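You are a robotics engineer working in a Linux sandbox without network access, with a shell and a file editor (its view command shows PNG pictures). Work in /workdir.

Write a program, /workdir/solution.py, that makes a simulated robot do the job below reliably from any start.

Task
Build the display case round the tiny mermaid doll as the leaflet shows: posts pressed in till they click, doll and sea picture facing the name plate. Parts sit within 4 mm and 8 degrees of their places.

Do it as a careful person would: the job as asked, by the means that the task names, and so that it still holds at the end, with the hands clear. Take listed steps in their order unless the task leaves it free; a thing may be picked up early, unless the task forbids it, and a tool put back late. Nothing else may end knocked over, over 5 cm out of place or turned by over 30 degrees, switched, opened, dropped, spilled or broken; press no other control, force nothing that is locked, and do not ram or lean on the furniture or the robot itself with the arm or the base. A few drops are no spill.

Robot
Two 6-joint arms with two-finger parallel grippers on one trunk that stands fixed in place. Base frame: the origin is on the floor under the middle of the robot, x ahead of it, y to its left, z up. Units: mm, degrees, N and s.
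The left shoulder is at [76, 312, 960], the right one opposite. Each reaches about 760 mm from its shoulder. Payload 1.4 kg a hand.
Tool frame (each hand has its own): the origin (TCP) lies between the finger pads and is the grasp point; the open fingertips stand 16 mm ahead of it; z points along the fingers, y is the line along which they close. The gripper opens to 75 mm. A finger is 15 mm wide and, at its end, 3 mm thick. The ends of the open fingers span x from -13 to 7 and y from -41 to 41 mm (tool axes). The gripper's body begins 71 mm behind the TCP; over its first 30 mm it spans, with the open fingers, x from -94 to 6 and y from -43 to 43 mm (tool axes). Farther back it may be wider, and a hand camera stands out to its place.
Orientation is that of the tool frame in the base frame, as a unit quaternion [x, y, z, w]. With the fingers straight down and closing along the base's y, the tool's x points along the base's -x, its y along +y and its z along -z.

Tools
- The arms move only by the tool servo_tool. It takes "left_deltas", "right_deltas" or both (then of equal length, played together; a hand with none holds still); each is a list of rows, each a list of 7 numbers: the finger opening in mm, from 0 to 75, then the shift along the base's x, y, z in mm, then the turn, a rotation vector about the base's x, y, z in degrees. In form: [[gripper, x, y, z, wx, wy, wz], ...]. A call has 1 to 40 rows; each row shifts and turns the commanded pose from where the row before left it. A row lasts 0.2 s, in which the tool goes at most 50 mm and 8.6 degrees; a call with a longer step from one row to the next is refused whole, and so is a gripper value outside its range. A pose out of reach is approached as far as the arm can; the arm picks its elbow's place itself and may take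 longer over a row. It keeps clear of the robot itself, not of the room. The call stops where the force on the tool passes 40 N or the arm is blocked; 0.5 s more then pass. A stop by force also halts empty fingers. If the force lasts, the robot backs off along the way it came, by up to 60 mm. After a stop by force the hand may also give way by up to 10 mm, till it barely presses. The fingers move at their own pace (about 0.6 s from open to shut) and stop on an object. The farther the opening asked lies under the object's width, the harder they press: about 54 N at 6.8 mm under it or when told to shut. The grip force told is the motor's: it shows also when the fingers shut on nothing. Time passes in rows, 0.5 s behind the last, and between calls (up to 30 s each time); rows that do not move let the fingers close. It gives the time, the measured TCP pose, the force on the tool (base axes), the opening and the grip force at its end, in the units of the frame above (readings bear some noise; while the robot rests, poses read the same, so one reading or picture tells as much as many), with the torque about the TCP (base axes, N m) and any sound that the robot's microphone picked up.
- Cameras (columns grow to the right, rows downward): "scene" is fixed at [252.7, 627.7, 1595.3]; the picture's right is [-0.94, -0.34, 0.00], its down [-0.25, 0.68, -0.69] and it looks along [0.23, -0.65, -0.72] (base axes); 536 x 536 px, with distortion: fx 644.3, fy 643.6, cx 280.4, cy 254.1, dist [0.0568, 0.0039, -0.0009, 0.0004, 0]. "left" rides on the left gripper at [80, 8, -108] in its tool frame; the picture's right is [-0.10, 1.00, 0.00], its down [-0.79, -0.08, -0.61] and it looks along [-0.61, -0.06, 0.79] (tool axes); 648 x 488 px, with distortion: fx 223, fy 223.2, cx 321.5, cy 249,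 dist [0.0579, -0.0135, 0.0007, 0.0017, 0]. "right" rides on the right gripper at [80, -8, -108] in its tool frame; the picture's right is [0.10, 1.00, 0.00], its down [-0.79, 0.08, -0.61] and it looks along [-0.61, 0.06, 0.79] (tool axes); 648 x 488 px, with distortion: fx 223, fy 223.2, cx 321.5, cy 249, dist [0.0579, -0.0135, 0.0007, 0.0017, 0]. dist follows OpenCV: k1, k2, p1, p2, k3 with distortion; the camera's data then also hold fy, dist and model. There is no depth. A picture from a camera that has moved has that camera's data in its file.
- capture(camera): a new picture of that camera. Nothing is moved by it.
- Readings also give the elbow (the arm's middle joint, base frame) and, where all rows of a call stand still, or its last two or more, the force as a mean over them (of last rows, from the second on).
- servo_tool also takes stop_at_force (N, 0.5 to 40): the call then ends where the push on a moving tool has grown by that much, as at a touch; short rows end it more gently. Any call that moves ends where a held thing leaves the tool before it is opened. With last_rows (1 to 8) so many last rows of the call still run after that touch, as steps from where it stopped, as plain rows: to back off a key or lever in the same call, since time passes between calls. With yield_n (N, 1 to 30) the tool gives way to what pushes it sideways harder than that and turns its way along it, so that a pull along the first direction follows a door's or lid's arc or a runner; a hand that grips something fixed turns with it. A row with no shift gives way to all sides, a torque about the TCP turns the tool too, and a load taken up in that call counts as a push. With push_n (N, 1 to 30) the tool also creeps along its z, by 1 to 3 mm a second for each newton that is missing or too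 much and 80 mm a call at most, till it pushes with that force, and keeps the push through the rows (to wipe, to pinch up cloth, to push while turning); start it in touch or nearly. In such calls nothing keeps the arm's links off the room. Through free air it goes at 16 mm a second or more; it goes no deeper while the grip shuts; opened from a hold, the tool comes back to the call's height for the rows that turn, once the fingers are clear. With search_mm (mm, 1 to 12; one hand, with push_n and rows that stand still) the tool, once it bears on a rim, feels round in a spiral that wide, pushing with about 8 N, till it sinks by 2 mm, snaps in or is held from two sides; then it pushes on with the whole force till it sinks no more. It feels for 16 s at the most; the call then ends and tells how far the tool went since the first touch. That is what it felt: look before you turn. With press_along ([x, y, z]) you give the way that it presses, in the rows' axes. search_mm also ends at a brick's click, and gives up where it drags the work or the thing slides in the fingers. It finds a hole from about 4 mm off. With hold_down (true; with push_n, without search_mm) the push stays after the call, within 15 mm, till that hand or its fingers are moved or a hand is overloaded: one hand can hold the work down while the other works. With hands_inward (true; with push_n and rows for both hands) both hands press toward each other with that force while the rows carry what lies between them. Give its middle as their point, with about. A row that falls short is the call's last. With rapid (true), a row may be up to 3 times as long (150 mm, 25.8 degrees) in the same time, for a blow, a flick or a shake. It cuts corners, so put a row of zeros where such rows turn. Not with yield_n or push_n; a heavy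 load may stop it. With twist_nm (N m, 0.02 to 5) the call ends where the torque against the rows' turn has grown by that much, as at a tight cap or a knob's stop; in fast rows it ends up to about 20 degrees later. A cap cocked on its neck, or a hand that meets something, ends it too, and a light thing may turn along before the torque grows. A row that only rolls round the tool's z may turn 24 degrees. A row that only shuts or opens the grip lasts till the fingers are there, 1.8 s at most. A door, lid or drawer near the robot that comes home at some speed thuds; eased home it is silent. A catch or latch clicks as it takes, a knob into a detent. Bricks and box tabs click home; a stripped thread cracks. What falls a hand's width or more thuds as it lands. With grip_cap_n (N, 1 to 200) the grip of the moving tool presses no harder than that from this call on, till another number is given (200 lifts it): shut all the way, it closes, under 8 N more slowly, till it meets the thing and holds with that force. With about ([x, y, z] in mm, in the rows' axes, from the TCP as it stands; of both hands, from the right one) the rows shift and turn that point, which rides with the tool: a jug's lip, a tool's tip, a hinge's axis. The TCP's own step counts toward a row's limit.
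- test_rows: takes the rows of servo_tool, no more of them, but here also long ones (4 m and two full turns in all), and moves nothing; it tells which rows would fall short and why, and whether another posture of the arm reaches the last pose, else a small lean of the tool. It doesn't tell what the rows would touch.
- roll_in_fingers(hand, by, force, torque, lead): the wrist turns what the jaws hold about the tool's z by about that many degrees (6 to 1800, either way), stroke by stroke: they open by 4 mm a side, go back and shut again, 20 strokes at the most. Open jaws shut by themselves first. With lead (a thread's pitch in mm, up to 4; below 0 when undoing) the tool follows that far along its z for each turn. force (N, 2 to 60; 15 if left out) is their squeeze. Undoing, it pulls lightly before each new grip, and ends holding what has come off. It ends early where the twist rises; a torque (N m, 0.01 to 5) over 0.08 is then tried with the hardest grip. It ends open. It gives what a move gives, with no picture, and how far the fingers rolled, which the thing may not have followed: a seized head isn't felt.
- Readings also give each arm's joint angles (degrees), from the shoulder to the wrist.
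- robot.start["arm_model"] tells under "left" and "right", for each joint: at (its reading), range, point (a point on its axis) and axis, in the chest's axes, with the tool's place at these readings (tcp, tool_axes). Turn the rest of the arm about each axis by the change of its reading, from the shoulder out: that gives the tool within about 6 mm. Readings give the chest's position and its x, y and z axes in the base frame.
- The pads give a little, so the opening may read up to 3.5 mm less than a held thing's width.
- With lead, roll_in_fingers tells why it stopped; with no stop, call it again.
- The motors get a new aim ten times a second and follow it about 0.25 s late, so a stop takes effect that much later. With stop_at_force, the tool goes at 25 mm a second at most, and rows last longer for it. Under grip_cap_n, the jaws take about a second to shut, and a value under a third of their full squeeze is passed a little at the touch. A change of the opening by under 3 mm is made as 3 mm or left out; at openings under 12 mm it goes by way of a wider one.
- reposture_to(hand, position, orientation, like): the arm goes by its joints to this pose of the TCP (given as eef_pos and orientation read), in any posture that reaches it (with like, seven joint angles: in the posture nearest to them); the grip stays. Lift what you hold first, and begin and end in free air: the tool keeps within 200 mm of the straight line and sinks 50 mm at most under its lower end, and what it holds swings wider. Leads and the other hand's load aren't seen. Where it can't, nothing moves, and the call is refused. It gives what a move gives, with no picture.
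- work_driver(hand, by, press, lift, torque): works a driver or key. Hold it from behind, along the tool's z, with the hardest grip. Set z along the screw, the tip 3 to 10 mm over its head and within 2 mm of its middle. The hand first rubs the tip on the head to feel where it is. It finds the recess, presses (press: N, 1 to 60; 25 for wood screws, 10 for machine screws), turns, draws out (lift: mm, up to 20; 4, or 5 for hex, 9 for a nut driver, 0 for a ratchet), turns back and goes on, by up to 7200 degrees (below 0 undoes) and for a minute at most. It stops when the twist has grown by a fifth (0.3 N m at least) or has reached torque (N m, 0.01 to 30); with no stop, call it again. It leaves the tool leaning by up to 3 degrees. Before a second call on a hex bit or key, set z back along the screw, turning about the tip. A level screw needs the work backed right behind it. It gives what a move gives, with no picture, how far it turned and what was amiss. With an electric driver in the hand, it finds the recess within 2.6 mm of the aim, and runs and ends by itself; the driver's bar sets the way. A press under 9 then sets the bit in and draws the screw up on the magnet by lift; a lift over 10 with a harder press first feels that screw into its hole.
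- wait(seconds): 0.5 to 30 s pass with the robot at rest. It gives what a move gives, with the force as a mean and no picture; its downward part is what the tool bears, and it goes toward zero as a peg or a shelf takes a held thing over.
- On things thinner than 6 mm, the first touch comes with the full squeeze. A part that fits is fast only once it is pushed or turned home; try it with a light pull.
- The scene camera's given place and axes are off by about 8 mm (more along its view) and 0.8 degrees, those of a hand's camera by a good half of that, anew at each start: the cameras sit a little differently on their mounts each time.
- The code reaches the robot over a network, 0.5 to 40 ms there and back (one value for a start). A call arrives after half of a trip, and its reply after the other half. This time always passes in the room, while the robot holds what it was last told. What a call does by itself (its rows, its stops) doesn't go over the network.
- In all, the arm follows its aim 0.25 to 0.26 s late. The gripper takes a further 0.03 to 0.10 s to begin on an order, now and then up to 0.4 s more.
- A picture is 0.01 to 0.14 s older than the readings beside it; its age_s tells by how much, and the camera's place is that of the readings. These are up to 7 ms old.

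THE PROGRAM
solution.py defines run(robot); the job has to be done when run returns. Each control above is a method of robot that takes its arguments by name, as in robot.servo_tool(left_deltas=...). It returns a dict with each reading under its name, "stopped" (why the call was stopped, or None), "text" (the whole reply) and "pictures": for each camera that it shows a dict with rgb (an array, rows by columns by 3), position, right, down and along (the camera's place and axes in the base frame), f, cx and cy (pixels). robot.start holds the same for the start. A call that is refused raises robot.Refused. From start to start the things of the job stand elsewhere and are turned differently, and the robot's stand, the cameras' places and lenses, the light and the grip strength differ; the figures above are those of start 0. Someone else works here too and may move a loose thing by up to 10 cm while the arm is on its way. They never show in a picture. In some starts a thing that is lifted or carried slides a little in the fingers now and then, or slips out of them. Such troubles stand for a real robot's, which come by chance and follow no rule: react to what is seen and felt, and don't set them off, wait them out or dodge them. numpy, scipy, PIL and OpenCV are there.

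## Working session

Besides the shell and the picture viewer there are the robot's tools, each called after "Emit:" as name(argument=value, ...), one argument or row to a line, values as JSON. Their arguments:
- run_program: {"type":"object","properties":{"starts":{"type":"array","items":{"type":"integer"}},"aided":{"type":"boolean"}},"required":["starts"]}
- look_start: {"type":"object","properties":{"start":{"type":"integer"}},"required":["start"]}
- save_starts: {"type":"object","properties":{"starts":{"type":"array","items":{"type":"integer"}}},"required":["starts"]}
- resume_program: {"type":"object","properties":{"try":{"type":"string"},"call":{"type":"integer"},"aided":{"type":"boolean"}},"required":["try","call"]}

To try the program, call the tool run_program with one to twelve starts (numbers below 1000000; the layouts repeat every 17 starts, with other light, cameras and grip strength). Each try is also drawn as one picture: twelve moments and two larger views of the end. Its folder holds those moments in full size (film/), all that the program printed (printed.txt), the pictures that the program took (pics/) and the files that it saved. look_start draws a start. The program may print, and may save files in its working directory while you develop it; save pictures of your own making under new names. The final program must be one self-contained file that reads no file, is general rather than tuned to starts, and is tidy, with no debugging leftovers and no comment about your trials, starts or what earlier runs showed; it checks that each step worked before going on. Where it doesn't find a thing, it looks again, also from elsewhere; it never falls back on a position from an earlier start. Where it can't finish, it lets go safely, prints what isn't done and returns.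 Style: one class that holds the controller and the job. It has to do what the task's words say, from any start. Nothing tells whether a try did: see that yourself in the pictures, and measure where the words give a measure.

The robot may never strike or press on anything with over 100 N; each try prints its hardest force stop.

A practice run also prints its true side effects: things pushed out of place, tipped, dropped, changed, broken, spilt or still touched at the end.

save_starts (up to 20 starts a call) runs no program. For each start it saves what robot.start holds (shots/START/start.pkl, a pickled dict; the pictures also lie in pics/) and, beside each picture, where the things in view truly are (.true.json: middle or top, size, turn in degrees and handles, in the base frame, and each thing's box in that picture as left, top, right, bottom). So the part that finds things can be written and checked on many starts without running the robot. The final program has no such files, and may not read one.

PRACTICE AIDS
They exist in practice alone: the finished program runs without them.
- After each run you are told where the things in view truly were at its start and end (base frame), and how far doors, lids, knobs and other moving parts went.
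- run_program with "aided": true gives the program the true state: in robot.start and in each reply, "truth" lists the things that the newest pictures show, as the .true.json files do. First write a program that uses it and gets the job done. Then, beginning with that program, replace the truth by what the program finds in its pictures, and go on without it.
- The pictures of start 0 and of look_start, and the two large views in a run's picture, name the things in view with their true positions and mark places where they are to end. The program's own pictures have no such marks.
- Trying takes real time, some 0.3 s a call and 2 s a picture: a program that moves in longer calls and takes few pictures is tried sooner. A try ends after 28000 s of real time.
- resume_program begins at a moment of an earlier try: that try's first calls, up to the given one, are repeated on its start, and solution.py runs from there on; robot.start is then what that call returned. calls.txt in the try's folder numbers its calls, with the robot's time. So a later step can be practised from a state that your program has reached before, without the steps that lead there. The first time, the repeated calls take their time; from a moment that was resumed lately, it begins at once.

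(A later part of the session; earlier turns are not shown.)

```bash
cd /workdir && cat src/f_job.py
```

```text
    # ------------------------------------------------------------ handling one part

    def holds(self, arm):
        least, most = HANDLING[arm.held.kind].widths
        return least < arm.width < most

    def in_hand(self, plan):
        """Whether the part is between the fingers and showed there in the last look."""
        return self.holds(plan.arm) and self.match(plan.thing) > 0.55

    def jostle(self, thing, by=1.5):
        """Allows for a touch having pushed a thing, or what it stands in, along the table."""
        if thing:
            self.loosen(self.root(thing), (by, by, 0, 0, 0, by * 0.6))

    def goal(self, plan, height=0.0):
        """The pose of the part so high over its place."""
        return self.where(plan.base) @ plan.goal @ shift(z=height)

    def over(self, plan, height):
        """The pose of the tool that has the held part so high over its place."""
        return self.goal(plan, height) @ inv(plan.thing.pose)

    def astray(self, plan):
        """Shift and turn of the part from its place."""
        return untwist(inv(self.goal(plan)) @ self.where(plan.thing))

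    def highest(self, arm, pose, least, most):
        """The greatest height over a pose, within bounds, that the arm reaches with ease."""
        return next((z for z in np.arange(most, least, -10) if self.room(arm, [shift(z=z) @ pose]) > 9), least)

    def post_watcher(self, plan, afresh=False):
        """Takes the other hand out of the way, to where it sees the part go into its place."""
        arm, thing, watcher = plan.arm, plan.thing, self.other(plan.arm)
        start, hover = self.where(thing), self.goal(plan, plan.entry + 4)
        stops = [shift(z=z) @ end @ plan.grip for end in (start, self.goal(plan)) for z in (0, 70, 140)]
        postures = [self.reach(arm, stop) for stop in stops if self.room(arm, [stop]) > 0] + [self.posture(arm)]
        avoid = [self.body(arm, postures, plan.how.opening, (thing.shape, inv(plan.grip)))]
        poses = {**self.poses(watcher.view), thing.name: hover, "other hand": hover @ plan.grip}
        low, high = thing.shape.boxes[0]
        points = carry(hover, grid(*zip(low[:2], high[:2]), (-1,)))
        facing = hover[:3, 1] if thing.kind in ("pane", "backdrop") else (hover @ plan.grip)[:3, 1]
        watcher.opening = 75
        pose = self.viewpoint(watcher, points, poses, avoid, facing, thing, afresh=afresh)[1]
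        if pose is None or norm(gap(pose, self.where(watcher))) > 1:
            self.travel(watcher, watcher.aside if pose is None else pose)

    def draw_up(self, plan):
        """Opens the fingers and raises the hand along the part, which may lean, till it is clear."""
        arm = plan.arm
        self.set_fingers(arm, plan.how.opening)
        rise = self.highest(arm, self.where(arm), plan.rise, plan.rise + 20)
        self.glide(arm, shift(*rise * self.where(plan.thing)[:3, 2]) @ self.where(arm), 10)

    def pick(self, plan):
        """Grips the part where it stands. Tells whether it is between the fingers; if not, the hand is clear of it."""
        arm, thing = plan.arm, plan.thing
        over = lambda height: self.where(thing) @ shift(z=height) @ plan.grip
        rise = self.highest(arm, over(0), plan.rise, plan.rise + 20)
        above, stand, arm.opening = over(rise), self.root(thing), plan.how.opening
        if not (self.travel(arm, above) and self.find_moved(stand, self.look_at(thing))):
            return False
        if not (close(above, over(rise)) and self.match(stand, 1, arm) > 0.5):
            return False
        self.settle(arm, over(rise), within=(2.5, 2.5, 6), tries=4)
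        if not self.glide(arm, over(0), 10):
            self.look(arm)
            if self.match(stand, 1) > 0.4 and self.settle(arm, over(0), within=(1.3, 1.3, 2), tries=5) < 3:
                self.set_fingers(arm, 0)
                self.jostle(thing, 1)
                self.cov = self.cov + self.mishap(thing) / 8
                self.look()
                if plan.how.widths[0] < arm.width < plan.how.widths[1]:
                    return True
        self.draw_up(plan)
        self.jostle(thing, 3)
        thing.misses += 1
        return False

    def lift(self, plan):
        """Draws the gripped part straight up. Tells whether it came along."""
        arm, thing = plan.arm, plan.thing
        plan.origin = Record(**{**vars(plan), "base": thing.parent, "goal": thing.pose, "entry": 15})
        pose, clear = inv(self.where(arm)) @ self.where(thing), TABLE + CASE_TOP + 25 - self.where(thing)[2, 3]
        if thing.kind not in KIT:  # flat sides lie flat on the pads
            pose = inv(plan.grip @ twist(untwist(inv(pose @ plan.grip)) * (1, 0, 1, 0, 1, 0)))
        square = 0.4 if thing.kind in ("pane", "backdrop") else 0.8
        arm.held = self.put(thing, arm, pose, (1.2, 0.35, 1.2, square, 1.2, square), inv(pose))
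        start = self.where(arm)
        top = shift(z=self.highest(arm, start, plan.rise, max(clear, plan.rise + 20))) @ start
        self.follow(arm, np.r_[self.line(arm, start, shift(z=24) @ start, 6), self.line(arm, shift(z=24) @ start, top, 18)])
        self.jostle(plan.origin.base)
        self.look_at(thing)
        return self.holds(arm)

    def hover(self, plan, height, tries=6):
        """Nudges the held part's foot to a height over its place, or over a spot a little aside."""
        self.settle(plan.arm, shift(*plan.offset) @ self.over(plan, height), plan.thing.pose[:3, 3], (0.5, 0.5, 1.5), tries)

    def align(self, plan):
        """Brings the held part's foot just over its place by sight, and lets it creep in. Tells whether it kept it in sight."""
        for height in (5, 2.5, 2.5, 2.5):
            self.hover(plan, plan.entry + height)
            self.look_at(plan.thing)
            if not self.in_hand(plan):
                return False
            miss = gap(shift(*plan.offset) @ self.goal(plan), self.where(plan.thing))
            if height < 5 and norm(miss[:2]) < 1.2 and norm(miss[3:]) < 1.5:
                break
        if norm(miss[:2]) > 5:
            return False
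        self.hover(plan, plan.entry + 1, 4)
        self.hover(plan, plan.entry - 2, 4)
        return self.holds(plan.arm) and norm(self.astray(plan)[:2]) < 6

    def seat_post(self, plan):
        """Presses the tenon into its hole, ever harder while it sinks, till it clicks. Tells whether it is home."""
        arm, line = plan.arm, shift(*plan.offset) @ self.over(plan, 0)
        for force in (3, 6, 9, 12, 15, 18, 21, 24):
            height = self.astray(plan)[2]
            if self.clicked or (force > 9 and height > TENON - 5) or norm(gap(line, self.where(arm))[:2]) > 6:
                break
            if self.press(arm, shift(z=max(height - 1, 0)) @ line, force):
                break
        self.press(arm, self.where(arm), 0)
        self.jostle(plan.base, 0.7)
        if not self.clicked and self.astray(plan)[2] < 4:
            self.look_at(plan.thing)
        return self.clicked or (force == 24 and self.astray(plan)[2] < 2 and self.in_hand(plan))

    def sink(self, plan):
        """Lowers the held part step by step, by sight, till it is down or stays behind the aim. Tells whether it is down."""
        height, lag, step = plan.entry, 0.0, 14
        while height > 1 and lag < 12 and self.holds(plan.arm):
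            aim = max(height - step, -2) - lag
            if self.glide(plan.arm, self.over(plan, aim), 4 if height > plan.entry - 10 else 6):
                return False
            self.jostle(plan.base, 0.7)
            self.look()
            height, step = self.astray(plan)[2], 28
            lag = max(height - aim, 0)
        return height < plan.how.slack[1] and self.holds(plan.arm)

    def place(self, plan, seat, tries):
        """Takes the held part over its place and seats it, in several tries. Tells whether it sits."""
        arm, ready, self.clicked = plan.arm, True, False
        for attempt in range(tries):
            if not self.holds(arm) or self.room(arm, [self.over(plan, 0), self.over(plan, plan.entry + 6)]) < -1:
                break
            if attempt % 3 == 2 or not ready:
                self.post_watcher(plan, afresh=True)
            if norm(self.astray(plan)[:2]) > 12:
                self.travel(arm, self.over(plan, self.highest(arm, self.over(plan, 0), plan.entry + 10, plan.entry + 30)))
            pics = self.look_at(plan.thing)
            watched = attempt or plan.thing.tally[:, 0].all()
            ready = self.in_hand(plan) and self.find_moved(plan.base or self.plinth, pics) and watched
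            if not ready or norm(self.astray(plan)[:2]) > 12:
                continue
            self.anchor(arm)
            plan.offset = self.random.uniform(-1, 1, 2) * np.clip(0.15 * (attempt - 2), 0, 1)
            self.glide(arm, self.over(plan, plan.entry + 6), 7)
            if (self.align(plan) and seat(plan)) or self.clicked:
                return True
            self.glide(arm, shift(z=max(plan.entry + 10 - self.astray(plan)[2], 0)) @ self.where(arm), 6)
        return False

    def release(self, plan):
        """Lets go of the part where it is."""
        arm, thing = plan.arm, plan.thing
        arm.held = None
        self.press(arm, self.where(arm), 0)
        self.put(thing, plan.base, plan.goal, (1, 1, 1.5, 1, 1, 3 if thing.shape.lumps else 1.5))
        self.jostle(plan.base)
        self.draw_up(plan)

    def let_go(self, arm):
        """Lowers what a hand holds, where it is, till it rests on something, and opens the fingers."""
        pose = self.where(arm.held)
        plan = Record(arm=arm, thing=arm.held, how=HANDLING[arm.held.kind], rise=50, base=None, entry=pose[2, 3] - TABLE,
                      goal=shift(*pose[:2, 3], TABLE) @ spin(z=heading(pose)))
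        self.sink(plan)
        self.release(plan)

    def seek(self, plan):
        """Finds a part that has left the hand: in its holder, on the plinth or standing on the table."""
        thing, fallen = plan.thing, plan.thing.pose
        for spot in (plan.origin, plan):
            if spot.base and norm(gap(self.goal(spot), fallen)[:2]) < 20:
                self.put(thing, spot.base, spot.goal, (1, 1, 2, 1.5, 1.5, 3))
                self.close_look(thing)
                self.look_at(thing)
                if self.match(thing) > 0.55:
                    return
        self.stand(thing, fallen)
        thing.missing = True
        if thing.kind not in KIT:
            raise RuntimeError(f"a {thing.kind} has fallen over")
        self.survey([])

    def seen_in_place(self, plan):
        """Whether the part shows in its place, from where the cameras are or else from elsewhere."""
        for attempt in range(3):
            if attempt:
                self.close_look(plan.thing)
                self.loosen(plan.thing, (1, 1, 1.5, 1, 1, 2))
            self.look_at(plan.thing)
            miss = self.astray(plan)
            if self.match(plan.thing) > 0.6 and (np.abs([norm(miss[:2]), miss[2], norm(miss[3:5]), miss[5]]) < plan.how.slack).all():
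                return True
        return False

    def bring(self, plan):
        """Takes a part from where it is to its place, or else back. Tells whether it shows in its place or has clicked home."""
        self.post_watcher(plan)
        if not self.pick(plan):
            return False
        if self.lift(plan) and self.place(plan, self.seat_post if plan.thing.kind == "post" else self.sink, 20):
            self.release(plan)
            return self.seen_in_place(plan) or plan.thing.kind == "post"
        if self.holds(plan.arm) and self.place(plan.origin, self.sink, 8):
            self.release(plan.origin)
        else:
            self.let_go(plan.arm)
            self.seek(plan)
        return False

    # ------------------------------------------------------------ the rack, where its far end is out of reach

    def slide_rack(self, pose):
        """Slides the rack to a pose by its first pane. Tells whether it got there."""
        rack = self.kit["rack"]
        handle = self.contents(rack)[0]
        plan = self.choose([handle], None, pose @ handle.pose, sliding=True)
        if not plan:
            return False
        arm = plan.arm
        self.post_watcher(plan)
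        if not self.pick(plan):
            return False
        gripped, start, force = raised(self.where(arm), 2), rack.pose, 2.0
        for _ in range(24):
            before, rest = self.where(arm), gap(rack.pose, pose)
            size = max(norm(rest[:3]), 4 * abs(rest[5]))
            if size < 7:
                break
            aim = stepped(rack.pose, rest * min(1, 18 / size)) @ inv(rack.pose) @ before
            step = (gap(before, aim) * LEVEL)[:3]
            if self.press(arm, stepped(gripped, gap(gripped, aim) * LEVEL), force, step / norm(step), 5):
                break
            moved = gap(before, self.where(arm)) * LEVEL
            force = np.clip(force + (step - moved[:3]) @ step / norm(step) / 12, 0, 12)
            self.stand(rack, stepped(before, moved) @ inv(before) @ rack.pose)
            self.look()
        self.press(arm, self.where(arm), 0)
        self.draw_up(plan)
        self.jostle(rack)
        self.cov = self.cov + self.mishap(handle)
        self.look()
        self.rack_home = inv(rack.pose) @ start @ self.rack_home
        return close(rack.pose, pose)

    def rack_places(self, start, farthest):
        """Poses to which the rack can be drawn from a start toward the table's edge, as it stands or turned a little."""
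        rack, plinth = self.kit["rack"], self.where(self.plinth)
        others = np.vstack([carry(self.where(t), t.shape.balls[:, :3]) for t in self.known() if self.root(t) is not rack])
        room = lambda pose: box_distance(carry(inv(pose), others), *rack.shape.boxes[0]).min()
        outermost = lambda pose: np.abs(carry(inv(plinth) @ pose, rack.shape.edges[:, :3])[:, 0]).max()
        yield start
        for distance, turn in grid(np.arange(15, farthest + 1, 15), (0, 1)):
            turn *= np.clip(6 - heading(inv(plinth) @ start), -distance / 4, distance / 4)
            poses = [shift(*-distance * (plinth @ spin(z=bearing))[:3, 1]) @ start @ spin(z=turn) for bearing in (0, 6, -12, 12, -24)]
            yield from [pose for pose in poses if room(pose) > min(room(start) - 1, 16) and carry(inv(plinth), pose[:3, 3])[1] > -55
                        and outermost(pose) < max(outermost(start) + 2, 225)][:1]

    def arrange_rack(self, things, place):
        """Draws the rack nearer if that brings the things within easy reach, and puts it back before its last pane goes.

        Tells whether it then stands well.
        """
        rack = self.kit["rack"]
        present, options = rack.pose, []
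        start, farthest = (present @ self.rack_home, 30) if len(self.contents(rack)) == 1 else (present, 150)
        for pose in list(self.rack_places(start, farthest)):
            rack.pose = pose
            plan = self.choose(things, self.plinth, place)
            if plan:
                options.append((plan.worth - 3 * (pose is not start) - norm(gap(start, pose)) / 25, pose))
                if plan.worth > -8:
                    break
        rack.pose = present
        pose = max(options, key=lambda option: option[0], default=(0, present))[1]
        return close(present, pose) or self.slide_rack(pose)

    # ------------------------------------------------------------ the job

    def do_step(self, name, kind, place):
        """Brings a part of the kind to its place on the plinth. The rack's first pane, its handle, is kept till last."""
        for attempt in range(8):
            things = [thing for thing in self.kit.values() if thing.kind == kind and not thing.built]
            things = [thing for thing in things if thing.parent is self.plinth] or things[kind == "pane" and len(things) > 1:]
            if things[0].parent is self.kit["rack"] and not self.arrange_rack(things, place) and attempt < 4:
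                continue
            plan = self.choose(things, self.plinth, place)
            if not plan:
                raise RuntimeError(f"I find no way to bring the {name} to its place")
            if self.bring(plan):
                self.put(plan.thing, self.plinth, plan.goal, plan.how.play).built = True
                return
        raise RuntimeError(f"the {name} won't go into its place")

    def run(self):
        steps = list(STEPS)
        try:
            for arm in self.arms:
                self.calibrate_camera(self.snap(arm))
            self.survey(self.calibrate_arms())
            while steps:
                self.do_step(*steps[0])
                steps.pop(0)
            print("The display case is built.")
        except (RuntimeError, self.robot.Refused) as trouble:
            print(f"Stopped: {trouble}. Not done: {', '.join(name for name, _, _ in steps)}.")
        for arm in self.arms:
            if arm.held:
                self.let_go(arm)
        for arm in self.arms:
            arm.opening = 75
            self.travel(arm, arm.aside)
```

```bash
cd /workdir && cp -r src src_v7 && cp solution.py /tmp/before.py && awk 'length>125{print FILENAME":"FNR": "$0}' src/[a-y]_*.py; cat ed.py; cat mk2.sh
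```

```text
src/a_head.py:34: TRUNK = np.array([[(-110, -400, 0), (160, 400, 860)], [(-110, -400, 860), (120, 400, 990)], [(-75, -35, 990), (0, 35, 1700)]])
src/a_head.py:40: ARM_SPREAD[[0, 15, 17], [4, 3, 3]] = 0.5, 10.6, -2.3  # the errors go together, so that they turn the tool more than they shift it
src/a_head.py:335:     slots = [edge(a + middle, b + middle, UP, UP, 5, -out) for middle in grid((0,), SLOTS, (19.8,)) for out, _, a, b in sides(47, 2.05) if out[1]]
src/a_head.py:366:     return shape([ring(17, 12.5), ring(17, 1.9, upright=True)], (15.5, 15.5, 0, 14), (15, 12, 14, 72), (11, 12, 72, 97), lumps=lumps)
src/a_head.py:445:     "plinth": [probes("velvet", grid((0, -9, 9), (0, -9, 9), (17,))), probes("walnut", np.r_[border(61, 61, 22), border(30, 30, 22)]),
src/a_head.py:488:     "pane": handling(PANE_HEIGHT, (15, 8, 22, 30, 38, 45), (0, 180), 30, (0, 8, -8, 16, -16, 22, -22), opening=20, widths=(0.7, 5), weight=0.3,
src/a_head.py:489:                      entry=CASE_TOP - PLINTH_TOP, turns=(0, 180), play=(0.5, 0.25, 0.1, 0.5, 0.1, 0.2), slack=(3.2, 3, 3, 4)),
src/a_head.py:494:     "rack": handling(PANE_HEIGHT, (68, 56, 44), (0, 180), 30, (32, -32, 0), opening=20, widths=(0.7, 5), entry=20, turns=(0,)),
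src/a_head.py:613:         density, moment = (5 * blur * gaussian_filter1d(trust(strengths) * each, 2 * blur, mode="constant") for each in (1, places))
src/b_track.py:46:         return Record(name=name, kind=kind, shape=SHAPES[kind], slot=self.new_slot(np.zeros((6, 6))), parent=None, pose=np.eye(4),
src/b_track.py:47:                       is_arm=False, missing=True, built=False, misses=0, tally=np.zeros((2, 2)), front_known=kind not in FRONTS)
src/b_track.py:50:         """Notes that a thing is at a pose in its parent (None: the room). It may share the error of a thing in that parent."""
src/b_track.py:82:             return self.doubt(thing, (3, 0.5, 4, 3, 6, 4) if thing.kind in KIT else (4, 0.2, 4, 0.3, 6, 0.5), inv(thing.pose))
src/b_track.py:114:             ways, joints = self.ways(None), adjoint(shift(*self.where(item)[:3, 3])) @ jacobian(item.side, self.posture(item))
src/b_track.py:164:         screens = [(poses[t.name], t.shape.boxes, -0.4 if t is own else 0.2 if own and (t is own.parent or t.parent is own) else 1.0)
src/b_track.py:189:                 targets.append(Record(thing=thing, edges=edges, tinted=thing.shape.clear, ways=adjoint(back) @ (self.ways(thing) - camera_ways),
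src/b_track.py:190:                                       pose_of=lambda change, thing=thing: inv(self.camera(pic.arm, change)) @ self.where(thing, change)))
src/b_track.py:194:         """A first change of state that brings the targets' edges onto the picture's, from as far as the covariance allows."""
src/b_track.py:199:         look = lambda reach: [edge_peaks(pic, target.pose_of(unchanged), target.edges[::every], reach, target.tinted) for target in targets]
src/b_track.py:241:         arm.errors[MOUNT][:3] = steps[edge_score(pic, twists(np.c_[-steps, 0 * steps]) @ inv(arm.mount), edges[::2]).argmax()]
src/b_track.py:259:         doubts = [self.mishap(root) / 4 for root in self.known() if root.parent is None and root.name in [self.root(t.thing).name for t in targets]]
src/b_track.py:276:         """What share of the edges of a thing and its opaque contents lay in place in an arm's last picture, or in the better of both."""
src/c_move.py:114:         """Pushes at a pose with a force along a way. Each motor aims ahead by its share of the load, so the soft wrist keeps its line."""
src/c_move.py:119:         return self.play(arm, np.linspace(solve(arm.side, arm.aim), self.readings_at(arm, posture) + lead - DROOP, rows + 1)[1:])
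src/d_plan.py:39:             others, other_radii = others[:, other_radii > 3].reshape(-1, 3), np.tile(other_radii[other_radii > 3], len(others))
src/d_plan.py:56:             return upright(postures) > min(0.85, upright(ends) - 0.1) and (self.clearance(arm, postures, around, load=load) > need).all()
src/d_plan.py:128:                 seen = np.mean([self.unhidden(arm.view, pose @ self.lens(arm), points, poses, own, clear) for clear in (True, False)])
src/d_plan.py:142:                 options += [Record(thing=thing, arm=arm, grip=how.grips[k], rise=rises[k], base=base, goal=goal, how=how, entry=how.entry,
src/d_plan.py:143:                                    rooms=(at_start[k], at_goal[k]), worth=how.likings[k] - 40 / at_start[k] - 60 / at_goal[k] - 3 * thing.misses)
src/d_plan.py:153:                 arounds[thing.name] = self.surroundings(arm, [t.name for t in skipped], with_arm=False), self.surroundings(arm, with_arm=False)
src/e_find.py:5:         """The likeliest pose of a thing on the table, anywhere or near a pose, and its best colour score in any one picture."""
src/e_find.py:14:                 for low, high in other.shape.boxes * (other.kind in ("plinth", "lid", "post") and self.root(other) is not thing):
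src/e_find.py:27:             spots = grid(span(radius + norm(about[:2, 3]), 3), span(radius + norm(about[:2, 3]), 3), (about[2, 3],)) + near[:3, 3]
src/e_find.py:28:         chance = sum(in_view(pic, carry(view, spots)) * likeness(pic, groups[0].colour, carry(view, spots)) for pic, view in views)
src/e_find.py:33:         poses = hunt(lambda poses: (colours(poses) ** 2).sum(0), poses @ inv(about), about, (5, 5, 0, 0, 0, 12), self.random, (1, 0.6, 0.4))
src/e_find.py:46:         return self.cov.copy(), [(arm, arm.errors) for arm in self.arms], [(t, t.pose, t.missing, t.tally.copy()) for t in self.kit.values()]
src/e_find.py:72:             self.refit(thing, [thing.pose @ spin(z=turn) for turn in range(15, 360, 15)], self.doubt(thing, (2, 2, 0, 0, 0, 6)), pics)
src/e_find.py:89:         """The plinth's pose in the camera's axes, found without trust in the arm's readings; None if it doesn't show well."""
src/e_find.py:96:             doubt, targets = self.doubt(plinth, shrink * np.array([20, 3, 3, 4, 4, 4]), line_of_sight), self.targets(pic, [plinth] + self.contents(plinth))
src/e_find.py:109:         """Learns how the arms differ from their readings by looking at the plinth from several places. Gives the pictures."""
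src/e_find.py:125:             ways = np.vstack([adjoint(inv(plinth.pose)) @ (self.ways(plinth) - self.camera_ways(self.taker(pic))) for pic, _ in sightings])
src/e_find.py:158:         """Tells, if the picture shows it, which side of the plinth has the name plate or which of the backdrop the picture."""
src/e_find.py:202:         raise RuntimeError("I can't make out the " + ", ".join(t.name for t in self.kit.values() if t.missing or not t.front_known))
src/e_find.py:223:             poses = [shift(*slide * down) @ spin(y=swing) @ thing.pose for slide, swing in grid(np.arange(-8, 33, 8), span(30, 10))]
src/f_job.py:102:         """Brings the held part's foot just over its place by sight, and lets it creep in. Tells whether it kept it in sight."""
src/f_job.py:209:             if self.match(plan.thing) > 0.6 and (np.abs([norm(miss[:2]), miss[2], norm(miss[3:5]), miss[5]]) < plan.how.slack).all():
src/f_job.py:214:         """Takes a part from where it is to its place, or else back. Tells whether it shows in its place or has clicked home."""
src/f_job.py:272:             poses = [shift(*-distance * (plinth @ spin(z=bearing))[:3, 1]) @ start @ spin(z=turn) for bearing in (0, 6, -12, 12, -24)]
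src/f_job.py:273:             yield from [pose for pose in poses if room(pose) > min(room(start) - 1, 16) and carry(inv(plinth), pose[:3, 3])[1] > -55
src/f_job.py:301:             things = [thing for thing in things if thing.parent is self.plinth] or things[kind == "pane" and len(things) > 1:]
def sub(f,a,b,n=1):
    f=f if '/' in f or f.endswith('.py') else [g for g in __import__('glob').glob('src/'+f+'*')][0]
    s=open(f).read(); assert s.count(a)>=1,(f,a); assert n!=1 or s.count(a)==1,('several',f,a); open(f,'w').write(s.replace(a,b))
def block(f,start,end,new):
    """replace from the line that starts with `start` up to (not including) `end`"""
    f=f if '/' in f else [g for g in __import__('glob').glob('src/'+f+'*')][0]
    s=open(f).read(); i=s.index(start); j=s.index(end,i+1) if end else len(s); open(f,'w').write(s[:i]+new+s[j:])
#!/bin/bash
cd /workdir; cat $(ls src/[a-y]_*.py) "$@" > solution.py; python3 -m py_compile solution.py
```

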